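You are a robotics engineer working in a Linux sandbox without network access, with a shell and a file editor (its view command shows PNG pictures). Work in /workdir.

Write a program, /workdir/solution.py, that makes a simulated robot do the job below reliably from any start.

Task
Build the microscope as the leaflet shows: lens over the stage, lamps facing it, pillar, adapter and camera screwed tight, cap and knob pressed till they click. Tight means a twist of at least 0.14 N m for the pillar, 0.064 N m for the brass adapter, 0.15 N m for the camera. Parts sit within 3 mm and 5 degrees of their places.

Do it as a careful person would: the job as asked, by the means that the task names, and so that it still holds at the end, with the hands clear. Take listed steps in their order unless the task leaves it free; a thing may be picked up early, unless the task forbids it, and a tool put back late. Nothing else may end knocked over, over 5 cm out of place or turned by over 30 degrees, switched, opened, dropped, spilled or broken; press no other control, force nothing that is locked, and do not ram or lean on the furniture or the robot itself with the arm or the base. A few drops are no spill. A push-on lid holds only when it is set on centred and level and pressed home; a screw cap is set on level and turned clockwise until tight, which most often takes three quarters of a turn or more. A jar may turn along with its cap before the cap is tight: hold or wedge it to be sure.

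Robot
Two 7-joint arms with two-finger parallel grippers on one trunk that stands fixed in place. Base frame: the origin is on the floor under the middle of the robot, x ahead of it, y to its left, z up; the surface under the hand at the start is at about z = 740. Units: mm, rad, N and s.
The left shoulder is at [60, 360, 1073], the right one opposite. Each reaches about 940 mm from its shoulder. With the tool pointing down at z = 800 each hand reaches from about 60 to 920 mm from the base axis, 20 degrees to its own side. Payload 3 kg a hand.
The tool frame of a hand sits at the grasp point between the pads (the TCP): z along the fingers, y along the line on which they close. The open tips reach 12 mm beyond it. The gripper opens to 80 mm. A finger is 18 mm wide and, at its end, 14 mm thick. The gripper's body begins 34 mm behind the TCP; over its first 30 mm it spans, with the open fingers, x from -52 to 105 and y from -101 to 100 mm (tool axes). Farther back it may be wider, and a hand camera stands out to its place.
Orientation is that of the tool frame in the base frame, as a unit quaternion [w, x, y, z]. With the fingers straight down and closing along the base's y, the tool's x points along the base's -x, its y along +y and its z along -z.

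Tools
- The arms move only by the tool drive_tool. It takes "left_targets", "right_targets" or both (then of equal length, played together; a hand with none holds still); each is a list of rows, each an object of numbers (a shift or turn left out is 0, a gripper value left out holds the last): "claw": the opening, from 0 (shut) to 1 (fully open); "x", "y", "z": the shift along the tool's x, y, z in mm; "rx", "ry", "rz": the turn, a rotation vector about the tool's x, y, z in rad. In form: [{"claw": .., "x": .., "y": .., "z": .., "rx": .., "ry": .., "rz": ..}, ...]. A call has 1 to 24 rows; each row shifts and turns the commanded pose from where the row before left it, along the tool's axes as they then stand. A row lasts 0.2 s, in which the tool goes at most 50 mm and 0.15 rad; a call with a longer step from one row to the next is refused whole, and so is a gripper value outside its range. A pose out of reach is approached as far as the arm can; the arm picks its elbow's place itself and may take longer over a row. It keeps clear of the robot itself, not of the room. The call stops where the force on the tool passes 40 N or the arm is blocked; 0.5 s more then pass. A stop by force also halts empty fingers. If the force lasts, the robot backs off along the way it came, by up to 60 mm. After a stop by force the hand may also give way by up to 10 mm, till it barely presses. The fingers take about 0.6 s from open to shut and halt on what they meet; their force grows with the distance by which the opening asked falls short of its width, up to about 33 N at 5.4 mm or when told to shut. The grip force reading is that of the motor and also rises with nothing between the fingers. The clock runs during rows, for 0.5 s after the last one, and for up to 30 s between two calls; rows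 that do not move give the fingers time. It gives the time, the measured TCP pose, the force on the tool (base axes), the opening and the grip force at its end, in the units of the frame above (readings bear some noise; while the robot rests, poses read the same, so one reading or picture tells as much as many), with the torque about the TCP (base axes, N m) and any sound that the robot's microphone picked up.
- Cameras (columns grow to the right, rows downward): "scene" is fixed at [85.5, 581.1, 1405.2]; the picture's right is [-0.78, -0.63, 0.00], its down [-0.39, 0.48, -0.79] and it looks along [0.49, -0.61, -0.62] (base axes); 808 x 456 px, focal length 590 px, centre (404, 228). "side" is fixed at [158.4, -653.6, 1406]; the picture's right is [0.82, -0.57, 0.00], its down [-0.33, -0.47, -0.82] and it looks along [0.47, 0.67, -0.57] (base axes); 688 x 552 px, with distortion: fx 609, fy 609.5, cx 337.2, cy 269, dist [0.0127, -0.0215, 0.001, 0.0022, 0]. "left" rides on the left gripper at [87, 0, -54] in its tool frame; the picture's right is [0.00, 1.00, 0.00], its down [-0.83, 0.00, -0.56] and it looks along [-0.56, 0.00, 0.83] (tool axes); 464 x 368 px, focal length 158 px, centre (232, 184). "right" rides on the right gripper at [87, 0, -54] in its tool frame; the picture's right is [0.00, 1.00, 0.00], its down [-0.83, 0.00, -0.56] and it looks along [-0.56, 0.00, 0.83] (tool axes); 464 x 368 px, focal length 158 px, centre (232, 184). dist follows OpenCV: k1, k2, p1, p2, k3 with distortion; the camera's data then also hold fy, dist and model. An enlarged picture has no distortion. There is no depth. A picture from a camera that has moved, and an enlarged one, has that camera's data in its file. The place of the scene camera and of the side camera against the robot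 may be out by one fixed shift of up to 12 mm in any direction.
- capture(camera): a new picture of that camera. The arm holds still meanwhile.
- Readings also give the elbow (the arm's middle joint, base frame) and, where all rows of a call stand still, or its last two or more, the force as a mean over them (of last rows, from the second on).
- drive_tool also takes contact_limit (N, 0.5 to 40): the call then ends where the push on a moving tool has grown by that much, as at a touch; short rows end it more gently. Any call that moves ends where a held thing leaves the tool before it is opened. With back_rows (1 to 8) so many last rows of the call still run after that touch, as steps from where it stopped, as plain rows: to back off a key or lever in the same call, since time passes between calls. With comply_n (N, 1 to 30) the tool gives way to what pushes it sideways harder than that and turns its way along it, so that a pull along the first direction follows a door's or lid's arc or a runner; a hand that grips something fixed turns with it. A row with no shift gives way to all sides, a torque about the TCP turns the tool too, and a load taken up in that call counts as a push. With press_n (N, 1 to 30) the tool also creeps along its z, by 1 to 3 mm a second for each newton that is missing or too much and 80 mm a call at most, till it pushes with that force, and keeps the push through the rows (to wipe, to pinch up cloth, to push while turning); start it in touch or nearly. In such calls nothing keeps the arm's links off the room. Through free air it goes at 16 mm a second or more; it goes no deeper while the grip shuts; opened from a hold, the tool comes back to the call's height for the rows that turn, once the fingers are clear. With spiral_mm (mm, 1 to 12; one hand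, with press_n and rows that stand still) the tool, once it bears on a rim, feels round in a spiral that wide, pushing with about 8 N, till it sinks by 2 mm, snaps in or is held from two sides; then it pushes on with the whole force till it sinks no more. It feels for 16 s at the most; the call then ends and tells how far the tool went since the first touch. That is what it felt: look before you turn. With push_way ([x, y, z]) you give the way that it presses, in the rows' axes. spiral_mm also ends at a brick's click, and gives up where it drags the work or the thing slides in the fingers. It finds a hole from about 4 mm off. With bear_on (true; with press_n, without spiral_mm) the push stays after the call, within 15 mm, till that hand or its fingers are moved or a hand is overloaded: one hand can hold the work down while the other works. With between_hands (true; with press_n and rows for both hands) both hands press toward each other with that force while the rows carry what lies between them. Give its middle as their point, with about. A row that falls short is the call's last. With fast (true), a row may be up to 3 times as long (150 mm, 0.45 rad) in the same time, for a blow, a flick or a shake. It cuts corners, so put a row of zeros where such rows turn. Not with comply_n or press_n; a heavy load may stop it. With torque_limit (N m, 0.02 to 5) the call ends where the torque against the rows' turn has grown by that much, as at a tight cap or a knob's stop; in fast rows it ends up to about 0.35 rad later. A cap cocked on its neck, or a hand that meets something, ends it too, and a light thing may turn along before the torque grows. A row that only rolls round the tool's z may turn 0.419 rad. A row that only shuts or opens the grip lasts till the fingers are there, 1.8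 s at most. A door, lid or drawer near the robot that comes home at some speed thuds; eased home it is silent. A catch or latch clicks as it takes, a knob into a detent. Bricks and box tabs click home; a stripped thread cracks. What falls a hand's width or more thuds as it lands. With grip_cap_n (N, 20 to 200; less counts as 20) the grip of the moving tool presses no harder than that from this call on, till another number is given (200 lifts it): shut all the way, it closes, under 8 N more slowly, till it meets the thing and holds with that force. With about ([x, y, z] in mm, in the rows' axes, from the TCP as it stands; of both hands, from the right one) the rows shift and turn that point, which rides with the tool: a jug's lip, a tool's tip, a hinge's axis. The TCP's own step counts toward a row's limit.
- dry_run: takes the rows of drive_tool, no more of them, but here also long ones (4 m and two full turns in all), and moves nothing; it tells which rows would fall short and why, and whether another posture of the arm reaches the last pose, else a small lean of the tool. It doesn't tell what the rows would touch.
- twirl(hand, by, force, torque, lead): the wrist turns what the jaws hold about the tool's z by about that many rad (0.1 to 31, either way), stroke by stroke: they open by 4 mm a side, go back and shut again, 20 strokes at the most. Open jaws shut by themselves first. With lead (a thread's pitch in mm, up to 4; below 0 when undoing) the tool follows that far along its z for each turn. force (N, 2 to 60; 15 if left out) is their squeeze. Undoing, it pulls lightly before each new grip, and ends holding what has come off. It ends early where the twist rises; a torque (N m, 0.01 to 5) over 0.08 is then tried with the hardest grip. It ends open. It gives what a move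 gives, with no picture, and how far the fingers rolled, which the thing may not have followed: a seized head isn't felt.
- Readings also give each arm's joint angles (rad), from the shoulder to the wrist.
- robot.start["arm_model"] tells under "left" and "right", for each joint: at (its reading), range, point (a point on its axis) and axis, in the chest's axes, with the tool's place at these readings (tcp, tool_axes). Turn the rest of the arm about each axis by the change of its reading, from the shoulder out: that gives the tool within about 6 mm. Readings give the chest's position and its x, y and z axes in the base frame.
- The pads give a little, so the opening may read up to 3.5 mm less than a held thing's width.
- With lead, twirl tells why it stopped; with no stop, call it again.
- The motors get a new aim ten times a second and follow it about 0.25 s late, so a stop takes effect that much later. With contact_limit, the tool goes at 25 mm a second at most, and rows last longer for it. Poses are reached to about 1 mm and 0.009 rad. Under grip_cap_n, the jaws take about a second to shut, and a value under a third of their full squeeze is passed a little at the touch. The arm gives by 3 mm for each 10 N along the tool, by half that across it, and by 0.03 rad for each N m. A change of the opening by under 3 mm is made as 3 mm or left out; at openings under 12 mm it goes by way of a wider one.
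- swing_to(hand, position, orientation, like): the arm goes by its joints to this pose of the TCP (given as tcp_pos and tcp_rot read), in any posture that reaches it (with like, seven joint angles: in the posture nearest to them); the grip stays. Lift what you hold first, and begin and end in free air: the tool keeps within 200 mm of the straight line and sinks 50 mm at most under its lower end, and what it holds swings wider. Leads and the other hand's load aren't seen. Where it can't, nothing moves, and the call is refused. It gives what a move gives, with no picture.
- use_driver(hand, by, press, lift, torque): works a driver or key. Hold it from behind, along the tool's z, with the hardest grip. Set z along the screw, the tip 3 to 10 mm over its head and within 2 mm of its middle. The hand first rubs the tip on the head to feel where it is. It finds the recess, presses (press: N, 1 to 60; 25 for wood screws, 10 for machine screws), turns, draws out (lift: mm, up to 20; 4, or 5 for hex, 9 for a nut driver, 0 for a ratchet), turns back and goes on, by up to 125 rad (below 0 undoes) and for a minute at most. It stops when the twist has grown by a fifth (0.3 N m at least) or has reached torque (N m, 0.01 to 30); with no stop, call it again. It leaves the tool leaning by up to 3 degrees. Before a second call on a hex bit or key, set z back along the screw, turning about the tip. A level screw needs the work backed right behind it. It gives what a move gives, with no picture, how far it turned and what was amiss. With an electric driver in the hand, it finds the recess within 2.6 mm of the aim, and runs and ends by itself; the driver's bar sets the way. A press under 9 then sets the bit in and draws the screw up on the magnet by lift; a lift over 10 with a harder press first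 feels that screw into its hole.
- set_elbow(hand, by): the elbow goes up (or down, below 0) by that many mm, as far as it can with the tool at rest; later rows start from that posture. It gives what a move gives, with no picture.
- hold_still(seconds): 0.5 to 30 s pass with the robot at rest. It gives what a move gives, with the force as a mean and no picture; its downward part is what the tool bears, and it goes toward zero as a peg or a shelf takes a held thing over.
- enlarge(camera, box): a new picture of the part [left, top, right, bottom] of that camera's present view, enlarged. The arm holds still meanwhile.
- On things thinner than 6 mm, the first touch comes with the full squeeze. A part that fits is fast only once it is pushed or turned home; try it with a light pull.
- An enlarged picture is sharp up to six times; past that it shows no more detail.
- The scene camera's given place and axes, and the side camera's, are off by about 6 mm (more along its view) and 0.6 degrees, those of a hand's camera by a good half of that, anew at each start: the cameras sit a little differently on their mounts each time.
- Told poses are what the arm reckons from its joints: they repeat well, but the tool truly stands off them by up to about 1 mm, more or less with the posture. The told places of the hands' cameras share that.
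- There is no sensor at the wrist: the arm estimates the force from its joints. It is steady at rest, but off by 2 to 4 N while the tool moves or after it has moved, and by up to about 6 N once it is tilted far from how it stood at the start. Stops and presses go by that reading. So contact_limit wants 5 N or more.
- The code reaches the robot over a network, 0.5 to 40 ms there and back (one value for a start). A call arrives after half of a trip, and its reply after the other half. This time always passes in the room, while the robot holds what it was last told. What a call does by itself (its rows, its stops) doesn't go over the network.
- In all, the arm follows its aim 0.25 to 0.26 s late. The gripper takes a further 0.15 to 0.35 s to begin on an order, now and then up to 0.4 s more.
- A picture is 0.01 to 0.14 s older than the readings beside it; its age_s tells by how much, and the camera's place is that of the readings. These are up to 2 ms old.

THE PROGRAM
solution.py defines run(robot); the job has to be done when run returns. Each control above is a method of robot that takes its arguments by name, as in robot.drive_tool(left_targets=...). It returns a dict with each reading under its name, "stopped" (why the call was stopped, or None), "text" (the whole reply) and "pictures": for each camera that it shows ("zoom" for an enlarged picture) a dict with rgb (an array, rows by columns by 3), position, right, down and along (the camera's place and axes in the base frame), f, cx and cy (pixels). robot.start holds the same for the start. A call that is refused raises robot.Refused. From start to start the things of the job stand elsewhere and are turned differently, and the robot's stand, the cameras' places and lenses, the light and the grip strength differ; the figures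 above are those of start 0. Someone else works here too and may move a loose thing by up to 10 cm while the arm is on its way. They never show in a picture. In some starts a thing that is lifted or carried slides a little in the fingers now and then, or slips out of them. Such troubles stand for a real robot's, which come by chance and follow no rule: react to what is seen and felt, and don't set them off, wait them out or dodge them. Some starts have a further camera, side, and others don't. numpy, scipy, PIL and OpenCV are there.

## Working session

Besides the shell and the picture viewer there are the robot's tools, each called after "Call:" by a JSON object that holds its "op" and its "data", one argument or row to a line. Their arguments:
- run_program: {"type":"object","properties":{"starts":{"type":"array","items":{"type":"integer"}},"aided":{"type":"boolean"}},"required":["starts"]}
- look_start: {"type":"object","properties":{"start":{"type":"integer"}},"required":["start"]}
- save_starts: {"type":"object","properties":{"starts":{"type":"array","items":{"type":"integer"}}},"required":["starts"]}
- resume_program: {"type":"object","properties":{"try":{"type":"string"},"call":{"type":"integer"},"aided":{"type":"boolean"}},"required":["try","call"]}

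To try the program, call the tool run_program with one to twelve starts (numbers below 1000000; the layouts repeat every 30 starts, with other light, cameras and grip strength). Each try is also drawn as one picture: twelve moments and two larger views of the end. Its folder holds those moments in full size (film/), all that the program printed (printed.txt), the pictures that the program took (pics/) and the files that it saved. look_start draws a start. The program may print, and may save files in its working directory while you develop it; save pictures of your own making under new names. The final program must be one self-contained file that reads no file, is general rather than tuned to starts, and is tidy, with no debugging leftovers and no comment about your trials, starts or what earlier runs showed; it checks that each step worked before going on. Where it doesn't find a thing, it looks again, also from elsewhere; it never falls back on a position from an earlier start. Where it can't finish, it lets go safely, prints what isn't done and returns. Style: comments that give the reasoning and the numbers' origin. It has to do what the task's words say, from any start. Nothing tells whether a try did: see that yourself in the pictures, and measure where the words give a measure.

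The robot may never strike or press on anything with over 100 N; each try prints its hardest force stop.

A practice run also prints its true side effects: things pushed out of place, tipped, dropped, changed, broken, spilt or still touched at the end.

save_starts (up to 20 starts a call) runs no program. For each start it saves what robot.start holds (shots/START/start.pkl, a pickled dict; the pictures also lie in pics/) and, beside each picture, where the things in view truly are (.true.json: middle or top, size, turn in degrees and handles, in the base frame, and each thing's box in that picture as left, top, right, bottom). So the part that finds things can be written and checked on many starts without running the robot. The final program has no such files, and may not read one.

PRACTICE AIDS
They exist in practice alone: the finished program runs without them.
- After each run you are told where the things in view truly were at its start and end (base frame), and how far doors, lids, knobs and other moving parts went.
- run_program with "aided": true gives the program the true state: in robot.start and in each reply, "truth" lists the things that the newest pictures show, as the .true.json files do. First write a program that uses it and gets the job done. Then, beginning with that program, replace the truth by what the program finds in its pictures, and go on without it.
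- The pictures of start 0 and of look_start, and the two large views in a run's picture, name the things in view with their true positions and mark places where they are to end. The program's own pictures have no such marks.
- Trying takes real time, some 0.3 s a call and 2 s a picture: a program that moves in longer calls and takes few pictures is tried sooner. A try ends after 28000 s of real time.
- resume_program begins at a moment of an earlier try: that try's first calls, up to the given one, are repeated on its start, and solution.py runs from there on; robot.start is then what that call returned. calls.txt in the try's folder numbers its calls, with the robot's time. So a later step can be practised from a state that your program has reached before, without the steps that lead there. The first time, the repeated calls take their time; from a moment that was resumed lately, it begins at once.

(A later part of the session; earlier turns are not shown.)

View /workdir/runs/058_start329/film.png

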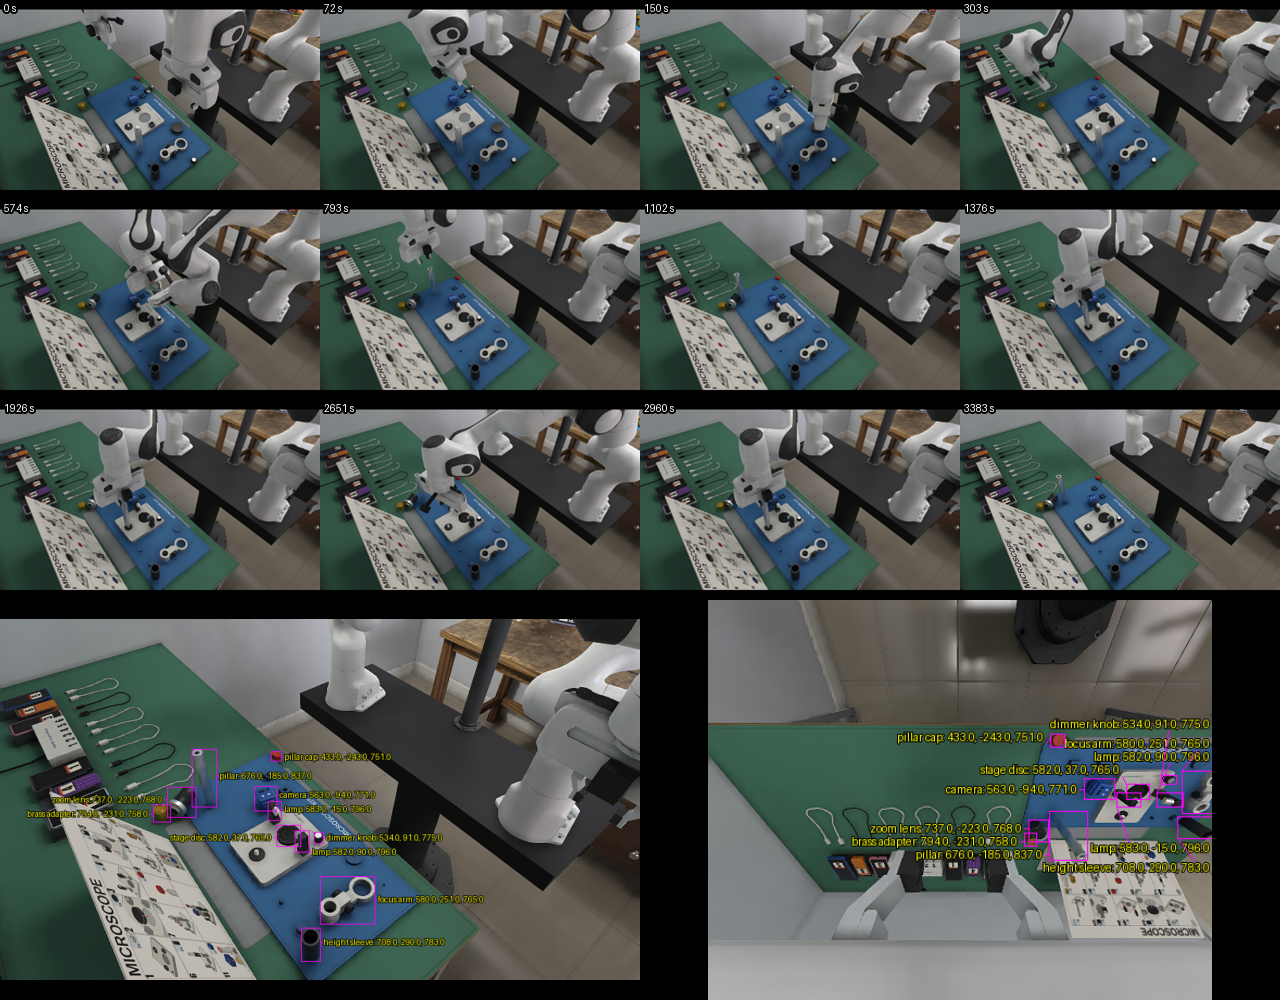

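```bash
cd /workdir && cat src/c_parts.py | sed -n '1,100p'; ls runs/058_start329/pics | sed -n '225,250p' | tr '\n' ' '
```

```text
# ----------------------------------------------------------------------------
# The kit, the bench and the hand. Sizes were measured in enlarged pictures from
# the hand cameras. A part's origin is the middle of its underside, z its axis
# as it is built in. The foot's origin is the middle of the stage on its top
# face, with x toward the pillar.
# ----------------------------------------------------------------------------

# LIGHT is white, grey and bare metal alike; MIXED is print and clutter of any colour.
BLACK, LIGHT, RED, GOLD, BLUE, BOARD, MAT, MIXED = range(8)

BOARD_TOP, TABLE_TOP = -16.0, -24.0  # in the foot's frame
PILLAR_X, SOCKET_Y, SHAFT = 90.0, 60.0, (-48.5, 54.0)
PILLAR_PEG = (113.0, 130.0, BOARD_TOP)  # where the board has a peg to stand the pillar on
RING_TOP = 15.5  # of the focus arm's big ring, on which the lens hangs by its collar

FOOT = Model(
    [Box((-67, 123), (-75, 75), (-16, 0), LIGHT, fillet=1.0, corner=10),
     Cylinder(37.7, 0, 4, BLACK, fillet=0.5, frame=pose((PILLAR_X, 0, 0))),
     Cylinder(10, 3, 15.6, LIGHT, fillet=0.8, frame=pose((PILLAR_X, 0, 0))),
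     Cylinder(5.9, 0, 11, LIGHT, fillet=1.0, frame=pose((*SHAFT, 0)))]
    + [Box((-11, 11), (y - 11, y + 11), (0, 15), BLACK, fillet=0.4, hole=10.8) for y in (SOCKET_Y, -SOCKET_Y)],
    marks=[((0, 0, 0.01), 59)])
# The work board with the disc's pedestal, its lettering, the sleeve's peg, the knob's pin and two lamp holders.
WORK_BOARD = Model(
    [Box((-137, 163), (-310, 310), (TABLE_TOP, BOARD_TOP), BOARD),
     Cylinder(40, BOARD_TOP, BOARD_TOP + 8, BOARD, frame=pose((-87, 140, 0))),
     Box((-129, -110), (-88, 88), (TABLE_TOP, BOARD_TOP + 0.05), MIXED),
     Cylinder(25, BOARD_TOP, BOARD_TOP + 11, BOARD, frame=pose((113, 215, 0))),
     Cylinder(7, BOARD_TOP, BOARD_TOP + 10, BOARD, frame=pose((-100, 240, 0)))]
    + [Box((-98, -76), (y - 11, y + 11), (BOARD_TOP, BOARD_TOP + 15), BOARD) for y in (-135, -215)])
# The table with the grey underlay and, to the right, the leads, plugs and phones that have nothing to do with the job.
TABLE = Model(
    [Box((-180, 480), (-1100, 428), (-60, TABLE_TOP), MAT),
     Box((-152, 226), (-230, 168), (-60, TABLE_TOP + 0.05), MIXED),
     Box((68, 262), (-1100, -352), (-60, TABLE_TOP + 4), MIXED),
     Box((222, 262), (-1100, -361), (-60, TABLE_TOP + 8), MIXED),
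     Box((305, 480), (-1100, -345), (-60, TABLE_TOP + 70), MIXED)])
# An A3 sheet that leans back; its origin is the middle of its lower edge.
LEAN = pose((0, 0, 4), turn(Y * 29 * DEG))
LEAFLET = Model([Box((0, 1.5), (-210, 210), (0, 297), MIXED, frame=LEAN)])
# What the searches for the foot and the leaflet match: each with the ground around it.
FOOT_ON_BOARD = Model(FOOT.solids + WORK_BOARD.solids[:1])
LEAFLET_ON_MAT = Model([Box((0, 1), (-210, 210), (0, 45), LIGHT, frame=LEAN), Box((-22, 0), (-210, 210), (-1, 0), MAT),
                        Box((-22, 20), (-250, -215), (-1, 0), MAT), Box((-22, 20), (215, 250), (-1, 0), MAT)])

DISC = Model([Cylinder(58, 0, 11, BLACK, fillet=0.8)], [((0, 0, 11), 50), ((0, 0, 11), 28)], round_=True)
KNOB = Model([Cylinder(21.7, 0, 16.8, BLACK, fillet=0.8), Cylinder(16, 16.6, 17, LIGHT)],
             [((0, 0, 0), 6.5)], round_=True)
PILLAR = Model([Cylinder(25, 0, 170, LIGHT, fillet=1.0), Cylinder(16, 169, 178, LIGHT, fillet=1.0)], round_=True)
SLEEVE = Model([Cylinder(36, 0, 70, BLACK, bore=25.9, fillet=0.5)], round_=True, alike=[turn(X * math.pi)])
CAP = Model([Cylinder(30, 0, 14, RED, fillet=1.6)], [((0, 0, 0), 16.4)], round_=True)
LENS = Model([Cylinder(39.8, 0, 55, BLACK, fillet=0.8), Cylinder(50, 55, 67, LIGHT, fillet=0.6),
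              Cylinder(25, 67, 73, LIGHT), Cylinder(20, 72.7, 73.1, BLACK)], round_=True)
ADAPTER = Model([Cylinder(34, 0, 30, GOLD, fillet=0.8), Cylinder(25, 30, 36, GOLD)],
                [((0, 0, 36), 18), ((0, 0, 0), 25.5)], round_=True)
CAMERA = Model([Box((-22, 22), (-22, 22), (10, 46), BLUE, fillet=2.5), Cylinder(34, 0, 10, BLACK, fillet=0.5)],
               alike=[turn(Z * k * 90 * DEG) for k in (1, 2, 3)])
# The lamp's head looks along its x and down.
LAMP = Model([Box((-8.75, 8.75), (-8.75, 8.75), (13.5, 61), BLACK, fillet=1.5),
              Box((-4.9, 4.9), (-4.9, 4.9), (0, 13.5), LIGHT),
              Cylinder(17, -19, 0, LIGHT, fillet=0.3, frame=pose((19.6, 0, 42.3), turn(Y * 124.6 * DEG)))])
# The focus arm's origin is under its collar; the big ring lies toward -x.
FOCUS_ARM = Model([Cylinder(42, 0, 33.5, LIGHT, bore=26, fillet=0.6),
                   Cylinder(56, 0, RING_TOP, LIGHT, bore=41, fillet=0.6, frame=pose((-PILLAR_X, 0, 0))),
                   Box((-47.5, -15), (-13, 13), (0, 30), LIGHT, fillet=1.5),
                   Box((-67, -40), (-13, 13), (0, 14), LIGHT, fillet=0.5),
                   Cylinder(21.5, -26, 26, BLACK, fillet=0.6, frame=pose((-36, 0, 16), turn(X * 90 * DEG)))])

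OPTICS = (LENS, ADAPTER, CAMERA)  # screwed together, these stand loose in the focus arm's ring

FULL_OPENING = 80.0
TIP = 12.0  # how far the fingers reach beyond the TCP
EYE = np.array([87.0, 0.0, -54.0])  # the hand camera in the tool frame


@functools.lru_cache(maxsize=None)
def hand_shape(opening):
    """The hand in the tool frame: its model, and points on it, each with the room that it wants around it.

    The pads are known exactly and have to go close to things; the farther back a piece, the rougher its shape.
    """
    def fingers(xs, inner, outer, zs):
        return [Box(xs, sorted((side * (opening / 2 + inner), side * (opening / 2 + outer))), zs, LIGHT)
                for side in (1, -1)]

    stalk = pose((30, 0, -95), turn(Y * 65 * DEG))
    pieces = [(fingers((-9, 9), 0, 14, (-7, TIP)), 4.5, 0.0),
              (fingers((-10, 10), 1, 18, (-22, -7)) + fingers((-10.5, 10.5), 3, 21, (-34, -22)), 8, 0.5),
              ([Box((-18, 18), (-102, 102), (-112, -34), LIGHT), Box((-52, -18), (-16, 16), (-82, -45), LIGHT),
                Box((75, 112), (-12, 12), (-83, -50), BLACK), Cylinder(18, 0, 56, BLACK, frame=stalk)], 13, 3.0),
              ([Cylinder(62, -112, -92, LIGHT), Cylinder(90, -295, -107, LIGHT),
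                Box((-35, 35), (-92, 0), (-158, -112), LIGHT), Box((-12, 12), (0, 105), (-127, -112), LIGHT)], 20, 6.0)]
    shells = [(apply(s.frame, s.shell(step)), room) for solids, step, room in pieces for s in solids]
    return (Model([s for solids, _, _ in pieces for s in solids]), np.vstack([p for p, _ in shells]),
            np.concatenate([np.full(len(p), room) for p, room in shells]))


def tool_axes(yaw, tilt=0.0):
    """Fingers down. At yaw 0 they close along y with the camera on the robot's side; tilt lowers the camera."""
    return turn(Z * yaw) @ np.diag([-1.0, 1.0, -1.0]) @ turn(-Y * tilt)
166_zoom.json 166_zoom.png 169_zoom.json 169_zoom.png 174_zoom.json 174_zoom.png 182_zoom.json 182_zoom.png 186_zoom.json 186_zoom.png 193_zoom.json 193_zoom.png 209_zoom.json 209_zoom.png 212_zoom.json 212_zoom.png 213_zoom.json 213_zoom.png 223_zoom.json 223_zoom.png 224_zoom.json 224_zoom.png 229_zoom.json 229_zoom.png 230_zoom.json 230_zoom.png 
```

```bash
cd /workdir && cat src/h_bench.py; sed -n '/^def locate/,$p' src/i_scout.py
```

```text
# ----------------------------------------------------------------------------
# Finding things on the bench
# ----------------------------------------------------------------------------

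TABLE_HEIGHT = 740.0  # roughly, from the task; the foot's measured pose takes over once it is found
PART_AREA = ((-185, -390), (285, 400))  # where parts can lie, in the foot's frame
LEAFLET_AREA = ((180, -170), (360, 170))
SURE = 0.5  # share of its edges that a thing has to meet: glare and shade hide up to a third, chance meets as many
FAINT = 0.2  # merit under which a part counts as not seen
KIT = [("camera", CAMERA), ("cap", CAP), ("adapter", ADAPTER), ("focus arm", FOCUS_ARM), ("pillar", PILLAR),
       ("disc", DISC), ("lens", LENS), ("sleeve", SLEEVE), ("lamp", LAMP), ("lamp", LAMP), ("knob", KNOB)]


@functools.lru_cache(maxsize=None)
def resting_attitudes(model):
    """On each of its six sides or leaning, as over the board's edge; every 20 degrees."""
    found, leaning = [], [X - 2 * Z, 2 * X - Z] if model.round or len(model.alike) > 1 else []
    for down, yaw in itertools.product([-Z, Z, X, -X, Y, -Y] + leaning, range(0, 360, 20)):
        attitude = turn(Z * yaw * DEG) @ shortest_turn(down, -Z)
        if all(model.twist(attitude, other) > 0.15 for other in found):
            found.append(attitude)
    return found


def square(middle, reach):
    return middle[:2] + reach * np.array([[-1, -1], [1, 1]])


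class Bench:
    """The foot with all that is fixed around it, the leaflet, and the parts."""

    def __init__(self, rig):
        self.rig = rig
        self.foot, self.board, self.table = Thing("foot", FOOT), Thing("board", WORK_BOARD), Thing("table", TABLE)
        self.leaflet = Thing("leaflet", LEAFLET, margin=2.0)
        self.parts = [Thing(name, model) for name, model in KIT]
        self.focus_arm = next(part for part in self.parts if part.model is FOCUS_ARM)
        self.fixed = [self.foot, self.board, self.table, self.leaflet]  # and the parts, once they are built in
        self.unseen = Thing("unseen room", None)
        rig.things += self.fixed + self.parts + [self.unseen]

    def scenery(self, but=()):
        return [thing for thing in self.rig.known(but) if thing in self.fixed + self.parts]

    def loose(self, but=()):
        return self.scenery(but=[*self.fixed, *but])

    def refit(self, thing, views, shoves=(7, 15)):
        """Measure a thing that is in place anew, as each posture sees it a little off. Only the foot can have been
        shoved, by about those distances, and it takes along all that is built on it."""
        before = thing.pose
        spread = {FOOT: (2, 2, 0.6, 5e-4, 5e-4, 0.007), PILLAR: (1, 1, 0.6, 0.002, 0.002, 1e-4)}.get(
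            thing.model, (2, 2, 0.8, 0.002, 0.002, 0.03))
        share, _ = fit_edges(thing, views, self.scenery(), spread, (3, 2, *FINE))
        if thing is not self.foot:
            if share < 0.8 * SURE or not thing.model.alike_poses(thing.pose, before, 4):
                thing.pose = before
            return
        if share < SURE + 0.1:
            guesses = [thing.pose] + [before @ pose(way * reach, turn(Z * yaw * (0.05 + reach / 250)))
                                      for reach in shoves for way in circle(max(8, reach // 2)) for yaw in (0, -1, 1)]
            if self.best_fit(thing, guesses, views, (*spread[:5], 0.03)) < SURE:
                thing.pose = before
        for part in self.built():
            part.pose = thing.pose @ inverse(before) @ part.pose

    def built(self):
        return [part for part in self.parts if part in self.fixed]

    def behind_foot(self, point):
        """Whether a point lies between the pillar's place and the leaflet, where the hand won't fit later."""
        x, y, _ = apply(inverse(self.board.pose), point)
        return x > PILLAR_X + 10 and abs(y) < 140

    def area(self, box):
        """A box in the board's frame as one in the base frame."""
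        corners = apply(self.board.pose, [(x, y, 0) for x, _ in box for _, y in box])
        return np.array([corners.min(0), corners.max(0)])[:, :2]

    def floor(self, points):
        """The height of the table, the board, the pedestal or the foot under each point. Nothing rests on the
        leaflet, whose pictures of the parts would be taken for them, so there the floor is far down."""
        points = points[..., :2] @ np.eye(2, 3) + self.board.pose[2, 3] * Z
        local = apply(inverse(self.board.pose), points)
        height = np.full(local.shape[:-1], TABLE_TOP)
        for solid, top in zip(WORK_BOARD.solids[:2] + FOOT.solids[:1], (BOARD_TOP, BOARD_TOP + 8, 0)):
            local[..., 2] = top - 1
            height[solid.distance(apply(solid.back, local)) < 0] = top
        local = apply(inverse(self.leaflet.pose), points)
        height[(local[..., 0] > -3) & (np.abs(local[..., 1]) < LEAFLET.high[1] + 10)] = -TABLE_HEIGHT
        return height + self.board.pose[2, 3]

    def find_level(self, model, views, box, height, yaws, step):
        """Where a large thing may stand level at a known height, the best pose first."""
        evidence = Evidence(views, [])
        guesses = sweep(evidence, model, [turn(Z * yaw) for yaw in yaws], box,
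                        lambda points: np.full(points.shape[:-1], height), step, 6)
        found = [climb(evidence.judge(model, guess), guess, model.middle, (step, step, 0, 0, 0, 0.05), self.rig.random)
                 for guess in guesses]
        return [at for _, at in sorted(found, key=lambda entry: -entry[0])]

    def find_leaflet(self, views):
        """The leaflet only matters as an obstacle."""
        height, yaws = self.board.pose[2, 3] + TABLE_TOP - 1, np.arange(-24, 25, 3) * DEG
        guesses = self.find_level(LEAFLET_ON_MAT, views, self.area(LEAFLET_AREA), height, yaws, 8)
        if self.best_fit(self.leaflet, guesses, views, (10, 10, 0.3, 0.0005, 0.0005, 0.04), scale=2.2) < SURE:
            raise Trouble("the leaflet was not found")

    def best_fit(self, thing, guesses, views, spread, scale=1.0, merit=lambda at: 0.0):
        """Fit the thing by its edges from each guess and keep the best; gives the share of its edges that met.
        As edges hold on to whatever lies nearest, the best fits are shaken and fitted again."""
        model, others = thing.model, self.scenery(but=[thing])
        for reaches, keep, shakes in (((5, 3, 1.8), 5, 3), ((4, 2.5, 1.5), 2, 5), ((4, 2.5, 1.5), 3, 0), (FINE, 1, 0)):
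            fits = []
            for thing.pose in guesses:
                fits.append((*fit_edges(thing, views, others, spread, scale * np.array(reaches)), thing.pose))
            usual = np.median([count for _, count, _ in fits]) + 1
            # An edge that is met speaks for a pose as much as one that is missed speaks against it.
            fits.sort(key=lambda fit: (0.5 - fit[0]) * fit[1] / usual - merit(fit[2]))
            best = []
            for _, _, at in fits:
                if len(best) < keep and not any(model.alike_poses(at, other) for other in best):
                    best.append(at)
            guesses = best + [model.changed(at, 0.8 * likely_changes(spread) @ self.rig.random.normal(size=6))
                              for at in best * shakes]
        thing.pose = guesses[0]
        return fits[0][0]

    def candidates(self, part, views, box, count):
        """Where the part may lie within a box, by its colours: (merit, pose), the best first."""
        model, evidence, found = part.model, Evidence(views, self.scenery(but=[part])), []

        def merit(poses):
            points = model.samples[0][::2] @ poses[:, :3, :3].transpose(0, 2, 1) + poses[:, None, :3, 3]
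            gap = (points[..., 2] - self.floor(points)).min(1)
            return judge(poses) - 0.015 * np.maximum(gap - 2, 0) - 0.03 * np.maximum(-gap - 1, 0)

        step, swivel = float(np.clip(model.radius / 7, 4, 8)), min(0.25, 9 / model.radius)
        for guess in sweep(evidence, model, resting_attitudes(model), box, self.floor, step, count):
            judge = evidence.judge(model, guess)
            found.append(climb(merit, guess, model.middle, [4] * 3 + [swivel] * 3, self.rig.random))
        return sorted(found, key=lambda entry: -entry[0])

    def assign(self, parts, views, box):
        """Find the parts in views from afar. A small part's shape fits into a larger one's outline, so whichever
        explains the most goes first, and those that wanted the same place look again."""
        def best(part):
            others, fits = self.scenery(but=[part]), []
            evidence, guesses = Evidence(views, others), [at for _, at in self.candidates(part, views, box, 8)]
            if part.model is PILLAR:  # standing, it mirrors the board and has no colour to be found by
                guesses.append(self.board.pose @ pose(PILLAR_PEG))
            for part.pose in guesses + part.likely:
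                showing = [view for view in views if view.inside(view.project(part.middle)[0])] or views[:1]
                share, _ = fit_edges(part, showing, others, (4, 4, 3, 0.15, 0.15, 0.15), (5, 3, 2, 1.5))
                clash = any(overlap(part, other) > 5 for other in [self.leaflet] + self.loose(but=[part]))
                fits.append((evidence.merit(part.model, part.pose) + share - 0.5 - clash, part.pose))
            part.pose = None
            return max(fits, key=lambda fit: fit[0])

        for part in parts:
            part.pose = None
        waiting = {part: best(part) for part in parts}
        while waiting:
            part = max(waiting, key=lambda p: waiting[p][0] * p.model.radius)
            merit, at = waiting.pop(part)
            if merit > FAINT:
                part.pose, part.margin, part.astray = at, 3.0, False
                for other, (_, wanted) in waiting.items():
                    if part.distance(apply(wanted, other.model.shell), 5).min() < 2:
                        waiting[other] = best(other)

    def pinpoint(self, part, views):
        """Find the part within 25 mm of where it is believed to be. Gives the share of its edges that met.

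        Colours hardly tell which way up a stubby part is, so every attitude that they allow is tried."""
        model, evidence = part.model, Evidence(views, self.scenery(but=[part]))
        found = self.candidates(part, views, square(part.middle, 25), 6)
        guesses = [model.changed(at, np.r_[0, 0, 0, flip * at[:3, 0]])
                   for at in [part.pose] + [at for _, at in found[:3]] for flip in (0, math.pi)]
        top, middle = found[0][0], apply(found[0][1], model.middle)
        tumbled = [pose(middle - a @ model.middle, a) for a in resting_attitudes(model)]
        guesses += [at for at in part.likely if pose_gap(at, part.pose)[0] < 60]
        guesses += [at for at in tumbled if evidence.merit(model, at) > top - (0.5 if at[2, 2] > 0.99 else 0.3)]
        return self.best_fit(part, guesses, views, np.repeat([4, min(0.25, 7 / model.radius)], 3),
                             merit=lambda at: 0.5 * evidence.merit(model, at) + 0.04 * at[2, 2])
def locate(bench, part):
    """Measure a part's pose from near by. Where it isn't, search for it, farther each time."""
    def measure():
        return bench.pinpoint(part, close_ups(nearer_hands(bench.rig, part.middle)[0], part)) > SURE

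    for searches in range(4):
        if part.pose is not None and not part.astray:
            believed, middle = part.pose, part.middle
            # Found far from where the pictures were aimed, it is partly outside them and is measured again.
            if measure() and (np.linalg.norm(part.middle - middle) < 15 or measure()):
                part.margin = 1.0
                for other in bench.loose(but=[part]):  # what was seen from afar in the same place was a mistake
                    other.astray = overlap(part, other) > 5
                return
            part.pose, part.astray = believed, True
        if searches == 0 and part.pose is not None:
            search_around(bench, part)
        elif searches < 3:
            search_bench(bench)
    raise Trouble(f"the {part.name} was not found")
```

```bash
cd /workdir/runs/058_start329 && awk '$2>760 && $2<1290 && ($4=="enlarge"||$4=="capture"){printf "%s:%d ",$1,$2}' calls.txt | cut -c1-1400; echo; ls pics | sort -n | tail -3; cat pics/$(ls pics | sort -n | grep json | tail -1) | cut -c1-500; sed -n '1,75p' /workdir/src/g_look.py | grep -n 'def \|class ' ; sed -n '/^class View/,/def project/p' /workdir/src/d_vision.py
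```

```text
494:773 497:777 503:785 506:789 511:797 518:805 521:809 525:814 526:814 540:879 544:884 545:884 559:948 563:953 564:953 578:1017 582:1023 583:1023 597:1087 611:1107 614:1111 620:1121 623:1126 627:1132 634:1141 637:1144 641:1149 642:1149 656:1213 660:1218 661:1218 675:1282 679:1287 680:1287 

1425_zoom.png
1439_zoom.json
1439_zoom.png
{"position": [586.1, 38.5, 1022.1], "right": [0.0008, 1.0, -0.0012], "down": [0.8285, 0.0001, 0.5599], "along": [0.5599, -0.0015, -0.8285], "f": 268.3, "cx": 243.9, "cy": 96.8, "age_s": 0.031}
10:def snap(hand, points, border):
24:def aimed(hand, target, yaw, tilt, distance):
30:def take_stand(hand, tools, costs, subject=None):
54:def hidden_share(subject, eye, things):
61:def look_from(hand, target, yaw, tilt, distance):
69:def close_up(hand, thing, earlier=(), border=18.0):
class View:
    """A hand camera's picture, with the arms as they stood when it was taken."""

    def __init__(self, picture, hand):
        self.hand, self.told, self.rgb = hand, camera_pose(picture), picture["rgb"]
        self.f, self.centre = picture["f"], np.array([picture["cx"], picture["cy"]]) - 0.5
        self.size = np.array(self.rgb.shape[1::-1])
        self.arms = hand.body() + hand.other.body()
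        self.smooth = cv2.GaussianBlur(self.rgb.astype(np.float32), (0, 0), 0.9)
        self.layers = {}

    @property
    def pose(self):
        return self.told @ self.hand.mount

    @property
    def eye(self):
        return self.pose[:3, 3]

    def project(self, points):
```

```bash
cd /workdir/runs/058_start329 && python3 - <<'EOF'
import glob,re
from PIL import Image, ImageDraw
fs=sorted(glob.glob('pics/*.png'),key=lambda f:int(re.findall(r'\d+',f)[0]))
n=[int(re.findall(r'\d+',f)[0]) for f in fs]
sel=[f for f,k in zip(fs,n) if 455<=k<=680]
print(len(sel))
W=Image.new('RGB',(8*200,((len(sel)+7)//8)*160))
for i,f in enumerate(sel):
    im=Image.open(f).convert('RGB').resize((200,160)); ImageDraw.Draw(im).text((2,2),f[5:9],fill=(255,255,0)); W.paste(im,(200*(i%8),160*(i//8)))
W.save('/tmp/p.png')
EOF
```

```text
41
```

View /tmp/p.png

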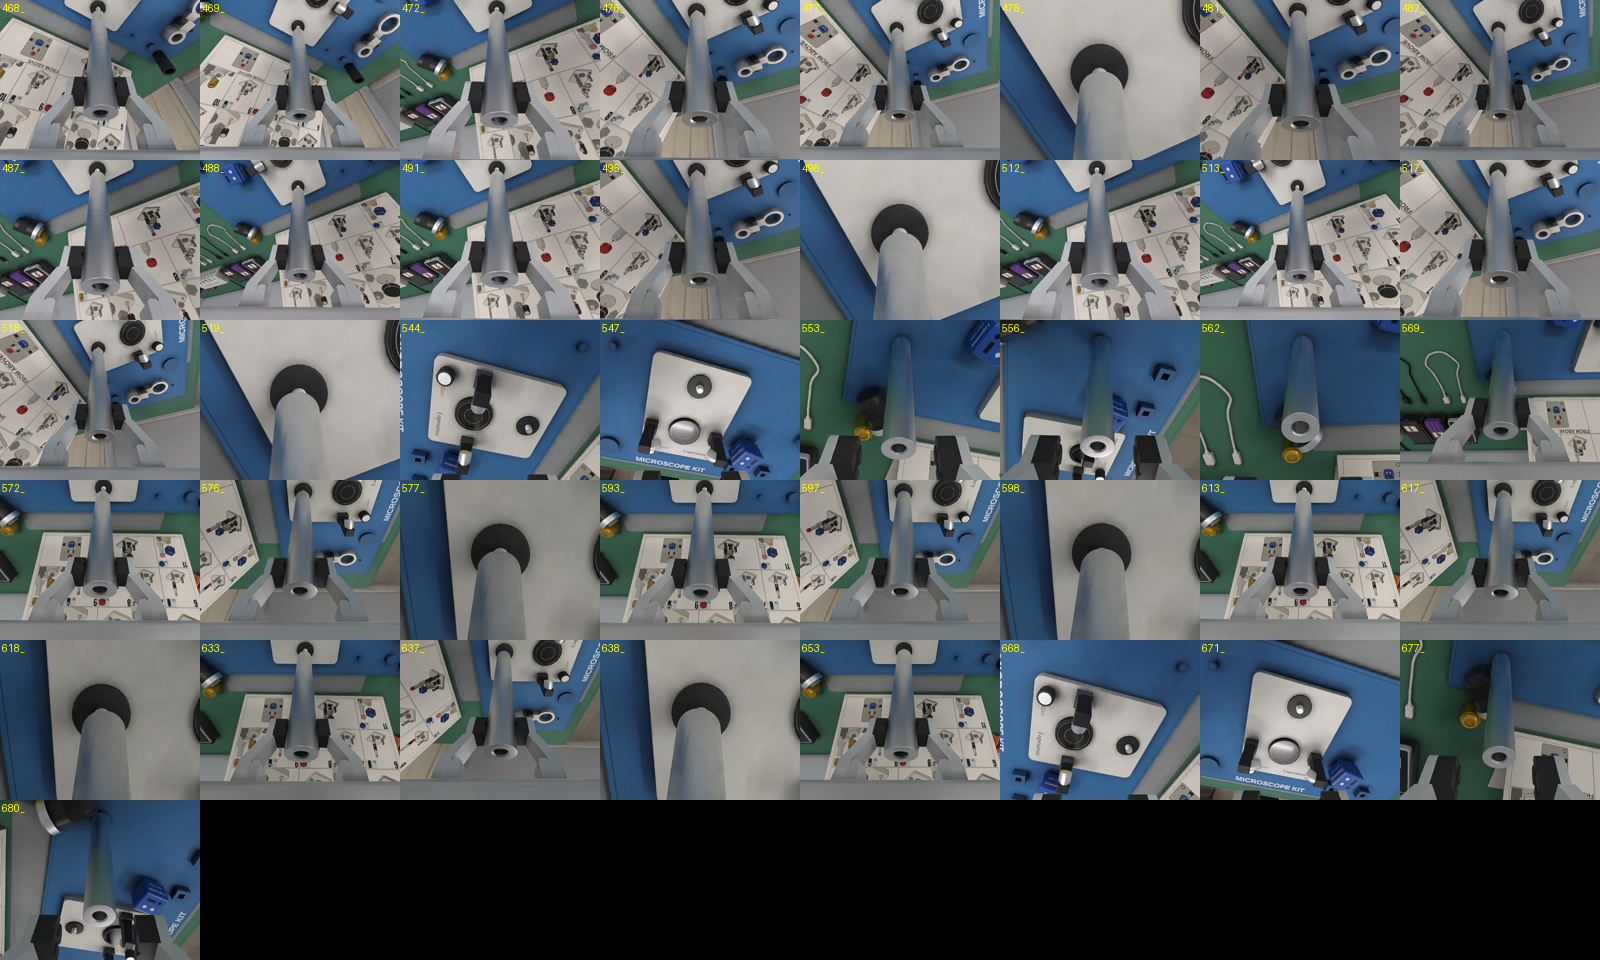

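```bash
cd /workdir/runs/058_start329 && python3 - <<'EOF'
import glob,re
from PIL import Image, ImageDraw
fs=sorted(glob.glob('pics/*.png'),key=lambda f:int(re.findall(r'\d+',f)[0]))
n=[int(re.findall(r'\d+',f)[0]) for f in fs]
sel=[f for f,k in zip(fs,n) if 385<=k<=468][-20:]
print(len(sel))
W=Image.new('RGB',(5*300,((len(sel)+4)//5)*238))
for i,f in enumerate(sel):
    im=Image.open(f).convert('RGB').resize((300,238)); ImageDraw.Draw(im).text((2,2),f[5:9],fill=(255,255,0)); W.paste(im,(300*(i%5),238*(i//5)))
W.save('/tmp/p.png')
EOF
```

```text
17
```

View /tmp/p.png

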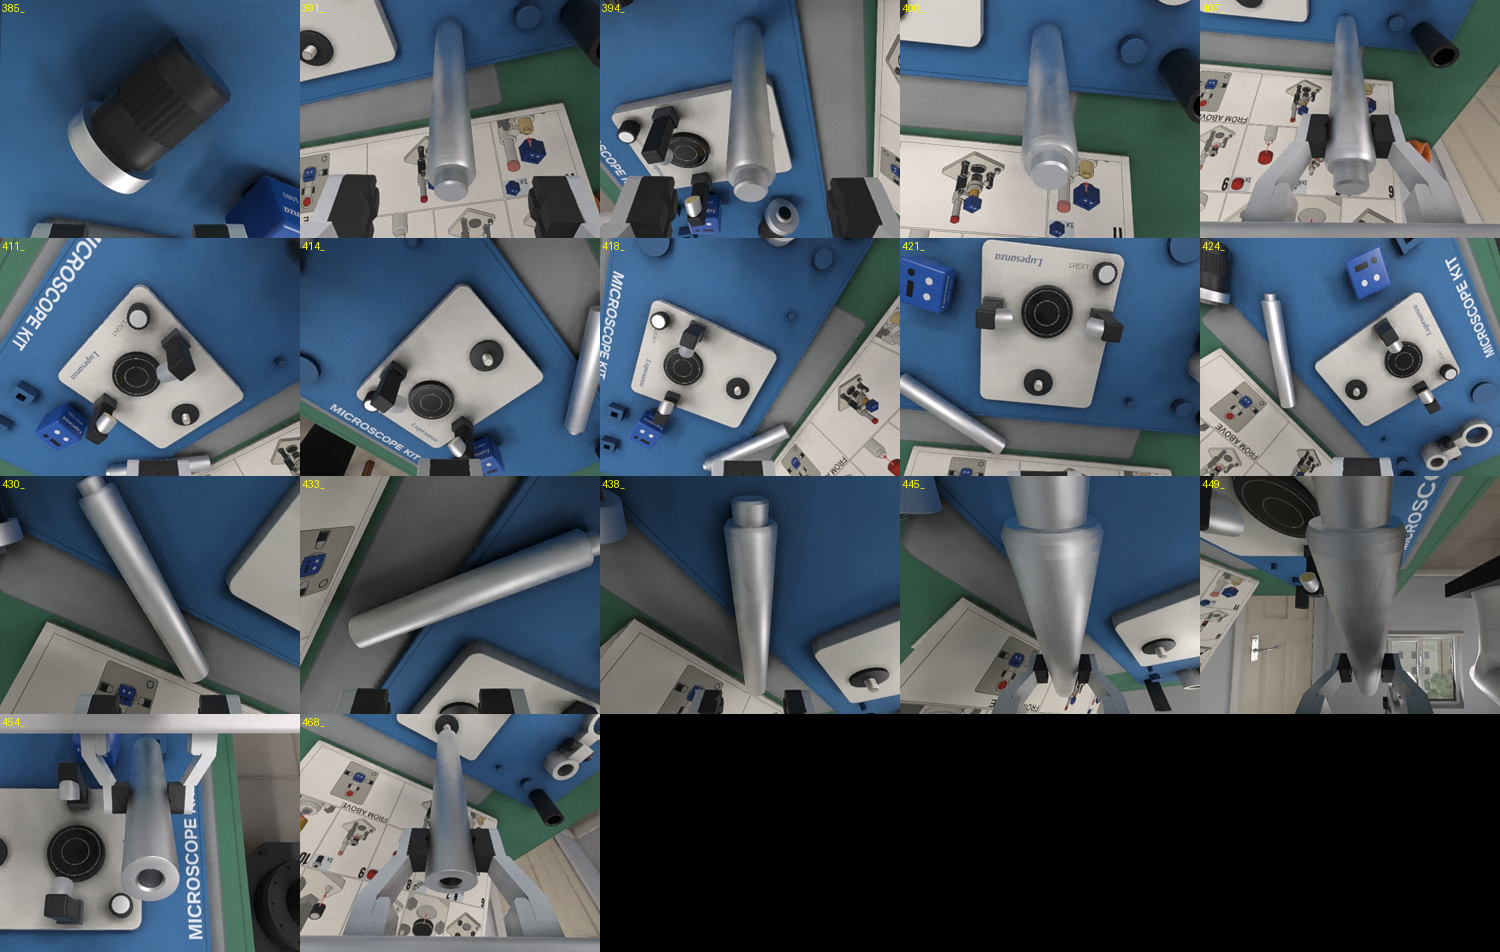

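```bash
cd /workdir && sed -n '8,80p' src/g_look.py; sed -n '/^def fit_edges/,$p' src/d_vision.py; grep -n 'mount\|def calibrate\|\.cast' src/i_scout.py
```

```text
def snap(hand, points, border):
    """A picture from where the hand stands, enlarged to the points and a border (mm) around them."""
    wide = hand.wide
    local = apply(inverse(hand.pose @ hand.lens @ hand.mount), points)
    depth = np.maximum(local[:, 2:], 20.0)
    pixels, pad = wide["f"] * local[:, :2] / depth + [wide["cx"], wide["cy"]], wide["f"] * border / depth
    size = np.array(wide["rgb"].shape[1::-1], float)
    low, high = np.clip((pixels - pad).min(0), 0, size), np.clip((pixels + pad).max(0), 0, size)
    span = size * max(((high - low) / size).max(), 1 / SHARPEST_ZOOM)
    corner = np.clip((low + high - span) / 2, 0, size - span)
    reply = hand.rig.call("enlarge", camera=hand.side, box=[round(v) for v in np.r_[corner, corner + span]])
    return View(reply["pictures"]["zoom"], hand)


def aimed(hand, target, yaw, tilt, distance):
    """The tool pose from which the camera looks straight at the target."""
    axes = tool_axes(yaw, tilt)
    return pose(target - axes @ apply(hand.lens, Z * distance), axes)


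def take_stand(hand, tools, costs, subject=None):
    """Go to the cheapest of the poses that is in free air and in reach, counting what it hides of the subject.
    Gives whether there was one."""
    things = hand.obstacles()
    order = np.argsort(costs)
    best = (math.inf, None, None)
    for batch in np.array_split(order, math.ceil(len(order) / 12)):
        if costs[batch[0]] > best[0]:
            break
        batch = batch[hand.room(tools[batch], things, load=hand.load) >= FREE_AIR + 3]
        for i, postures in zip(batch, hand.arm.solve(tools[batch])):
            for posture in postures[:1]:
                cost = costs[i] + hand.arm.strain(posture) + 0.15 * np.abs(posture - hand.posture).max()
                if subject:
                    cost += 4 * hidden_share(subject, apply(tools[i], EYE), things)
                if cost < best[0] and hand.arm_room([posture], things)[0] > 15:
                    best = (cost, tools[i], posture)
    if best[1] is None:
        return False
    hand.travel(*best[1:])
    hand.rig.rest()
    return True


def hidden_share(subject, eye, things):
    points, normals, areas, _ = subject.model.samples
    points, normals = apply(subject.pose, points), normals @ subject.pose[:3, :3].T
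    weights = areas * np.maximum((normals * unit(eye - points)).sum(1), 0)
    return weights @ hidden(points, eye, [thing for thing in things if thing is not subject]) / weights.sum()


def look_from(hand, target, yaw, tilt, distance):
    """Stand for a look at a point, as near as can be to the given direction and distance."""
    options = np.array(list(itertools.product((0, -0.2, 0.2, -0.4, 0.4, -0.7, 0.7), (0, -0.15, 0.15, -0.3),
                                              (0, 30, 60, 100, 150))))
    tools = np.array([aimed(hand, target, *(option + [yaw, tilt, distance])) for option in options])
    return take_stand(hand, tools, np.abs(options) @ [4, 8, 0.015])


def close_up(hand, thing, earlier=(), border=18.0):
    """A near picture of a thing, from another side than the earlier views."""
    middle = thing.middle
    options = np.array(list(itertools.product(np.arange(-180, 180, 15) * DEG, (0, 0.3, -0.25), LOOK_DISTANCES)))
    options = options[options[:, 2] > 1.9 * thing.model.radius]
    tools = np.array([aimed(hand, middle, *option) for option in options])
    costs = options[:, 2] / 120 + 0.8 * np.abs(options[:, 1] - 0.1)
    for view in earlier:
        costs += 2.5 * np.maximum(np.cos(options[:, 0] - heading(middle - view.pose[:3, 3])), 0)
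    if not take_stand(hand, tools, costs, thing):
        raise Trouble(f"the {hand.side} hand has no place to look at the {thing.name} from")
    return snap(hand, apply(thing.pose, thing.model.shell), border)
def fit_edges(thing, views, scenery, spread=(3, 3, 3, 0.15, 0.15, 0.15), reaches=(2.5, *FINE), calibrate=False):
    """Move the thing till its edges meet those in the views (Gauss-Newton with robust weights).

    The spread (three shifts, three turns) tells how far it is likely to be off; as a matrix, its columns are the
    likely changes. Each view may be shifted by its arm's error. With calibrate, the mounts of the cameras are found
    as well. Gives the share of the edges that were met, and their number in a view.
    """
    hands = sorted({view.hand for view in views}, key=lambda hand: hand.side) if calibrate else []
    changes = likely_changes(spread)
    sigmas = np.r_[np.ones(6), [POSTURE_ERROR] * 3 * len(views), np.repeat((4, 0.01) * len(hands), 3)]
    state, first = np.zeros(len(sigmas)), thing.pose
    mounts = [hand.mount for hand in hands]
    for reach in reaches:
        rows, gaps, clarities = [], [], []
        for i, view in enumerate(views):
            shift, told = slice(6 + 3 * i, 9 + 3 * i), view.told
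            view.told = shifted(told, state[shift])
            points, ways, gap, clarity, _ = view.edges_near(thing, scenery, reach)
            row = np.zeros((len(points), len(state)))
            row[:, :6], row[:, shift] = np.hstack([ways, np.cross(points - thing.middle, ways)]) @ changes, -ways
            if calibrate:
                column = len(state) - 6 * (len(hands) - hands.index(view.hand))
                levers = np.cross(points - view.eye, ways)
                row[:, column:column + 6] = -np.hstack([ways @ view.pose[:3, :3], levers @ view.pose[:3, :3]])
            view.told = told
            rows.append(row)
            gaps.append(gap)
            clarities.append(clarity)
        weights = np.concatenate([clarity / max(len(clarity), 60) for clarity in clarities]) / EDGE_ERROR ** 2
        rows, gaps = np.vstack(rows), np.concatenate(gaps)
        step = np.zeros(len(state))
        for width in (1.0, 0.6, 0.45, 0.45):
            trust = weights / (1 + ((rows @ step - gaps) / (width * reach)) ** 2) ** 2
            step = np.linalg.solve(rows.T @ (rows * trust[:, None]) + np.diag(sigmas ** -2.0),
                                   rows.T @ (trust * gaps) - state / sigmas ** 2)
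        state += step
        thing.pose = thing.model.changed(first, changes @ state[:6])
        for hand, mount, change in zip(hands, mounts, state[6 + 3 * len(views):].reshape(-1, 6)):
            hand.mount = mount @ pose(change[:3], turn(change[3:]))
    met = np.concatenate(clarities) * np.exp(-((rows @ step - gaps) / (0.8 * reaches[-1])) ** 2)
    # A thing that has all but left the pictures proves nothing by the few edges that remain.
    return float(met.sum() / max(len(met), 15 + 30 * len(views))), len(met) / len(views)


class Evidence:
    """What a set of views says about where a thing may be, given the rest of the scenery."""

    def __init__(self, views, scenery):
        self.maps = {view: view.gains(scenery) for view in views}

    def _sample(self, view, points):
        """The points' pixels in the view's maps, whether they are in sight, and the ways to the eye."""
        pixels, depth = view.project(points)
        seen = view.inside(pixels, 1) & (depth > 1)
        column, row = np.moveaxis(np.where(seen[..., None], pixels / 2 + 0.5, 0).astype(int), -1, 0)
        rays = view.eye - points
        length = np.sqrt(np.einsum("...i,...i", rays, rays))
        return row, column, seen & (self.maps[view][1][row, column] > length - 12), rays / length[..., None]

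    def at_points(self, points):
        """Each colour's mean gain over the views that see a point."""
        total, count = np.zeros((MIXED, *points.shape[:-1]), np.float32), np.full(points.shape[:-1], 0.7, np.float32)
        for view, (gains, _) in self.maps.items():
            row, column, seen, _ = self._sample(view, points)
            total += gains[:, row, column] * seen
            count += seen
        return total / count

    def judge(self, model, near):
        """A function that gives poses near the given one their merit: the mean gain over the model's outline
        and over the views that show it, scaled so that a full match on a plain ground is about 1."""
        points, normals, areas, colours = model.samples
        shares = {view: self._sample(view, apply(near, points))[2].mean() for view in self.maps}
        views = {view: areas * ~model.hides(points + 0.5 * normals, apply(inverse(near), view.eye))
                 for view, share in shares.items() if share > 0.4 * max(shares.values())}
        # The mean outline is a quarter of the surface, and the greatest gain is 3.
        full = 0.75 * areas.sum() * (0.3 + len(views))

        def merit(poses):
            rotations, total = poses[:, :3, :3].transpose(0, 2, 1), np.zeros(len(poses))
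            placed, facing = points @ rotations + poses[:, None, :3, 3], normals @ rotations
            for view, open_areas in views.items():
                row, column, seen, rays = self._sample(view, placed)
                gains = self.maps[view][0][colours, row, column]
                shown = open_areas * seen * np.maximum(np.einsum("...i,...i", facing, rays), 0)
                total += (shown * np.minimum(gains, 1.6 * gains)).sum(1)  # a wrong colour tells more than a right one
            return total / full

        return merit

    def merit(self, model, at):
        return float(self.judge(model, at)(at[None])[0])


def climb(score, start, middle, spread, random, rounds=6, crowd=90):
    """The best pose near the start and its score (cross-entropy method). Spread: three shifts and three turns."""
    pivot = apply(start, middle)
    mean, spread, best = np.zeros(6), np.array(spread, float), (-math.inf, start)
    for _ in range(rounds):
        changes = mean + spread * np.vstack([np.zeros(6), random.normal(size=(crowd, 6))])
        poses = np.tile(np.eye(4), (len(changes), 1, 1))
        poses[:, :3, :3] = Rotation.from_rotvec(changes[:, 3:]).as_matrix() @ start[:3, :3]
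        poses[:, :3, 3] = pivot + changes[:, :3] - poses[:, :3, :3] @ middle
        scores = score(poses)
        elite = np.argsort(-scores)[:crowd // 8]
        mean, spread = changes[elite].mean(0), 0.3 * spread + 0.7 * changes[elite].std(0)
        best = max(best, (scores[elite[0]], poses[elite[0]]), key=lambda entry: entry[0])
    return best


def sweep(evidence, model, attitudes, box, floor, step, count):
    """Try the model in each attitude all over a box (low and high x, y), resting on the floor, a function
    of points. Gives the poses that do best, no two alike."""
    points, _, areas, colours = model.samples
    border = math.ceil(model.radius / step) + 1
    xs, ys = (np.arange(low - border * step, high + (border + 1) * step, step) for low, high in zip(*box))
    ground = np.dstack(np.meshgrid(xs, ys, indexing="ij"))
    ground = np.dstack([ground, floor(ground)])
    lifts = [np.append(a[:2] @ -model.middle, -(model.shell @ a[2]).min()) for a in attitudes]
    cells = [np.round((points @ a.T + lift) / step).astype(int) for a, lift in zip(attitudes, lifts)]
    levels = np.arange(max(cell[:, 2].max() for cell in cells) + 1) * step
    volume = evidence.at_points((ground + levels[:, None, None, None] * Z).astype(np.float32))
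    nx, ny = len(xs) - 2 * border, len(ys) - 2 * border
    scores = np.zeros((len(attitudes), nx, ny), np.float32)
    for layer, cell in zip(scores, cells):
        for (i, j, k), area, colour in zip(cell + [border, border, 0], areas.tolist(), colours):
            layer += area * volume[colour, k, i:i + nx, j:j + ny]
    found = []
    for _ in range(count):
        a, i, j = np.unravel_index(scores.argmax(), scores.shape)
        found.append(pose(ground[i + border, j + border] + lifts[a], attitudes[a]))
        alike = [model.twist(attitudes[a], other) < 0.6 for other in attitudes]
        around = np.s_[max(i - border, 0):i + border, max(j - border, 0):j + border]
        scores[(alike, *around)] = -np.inf
        scores[(slice(None), *around)] *= 0.94  # so that other places get their turn, too
    return found
14:    """Find the foot, the cameras' mounts, the leaflet and the parts. Each attempt looks from elsewhere."""
```

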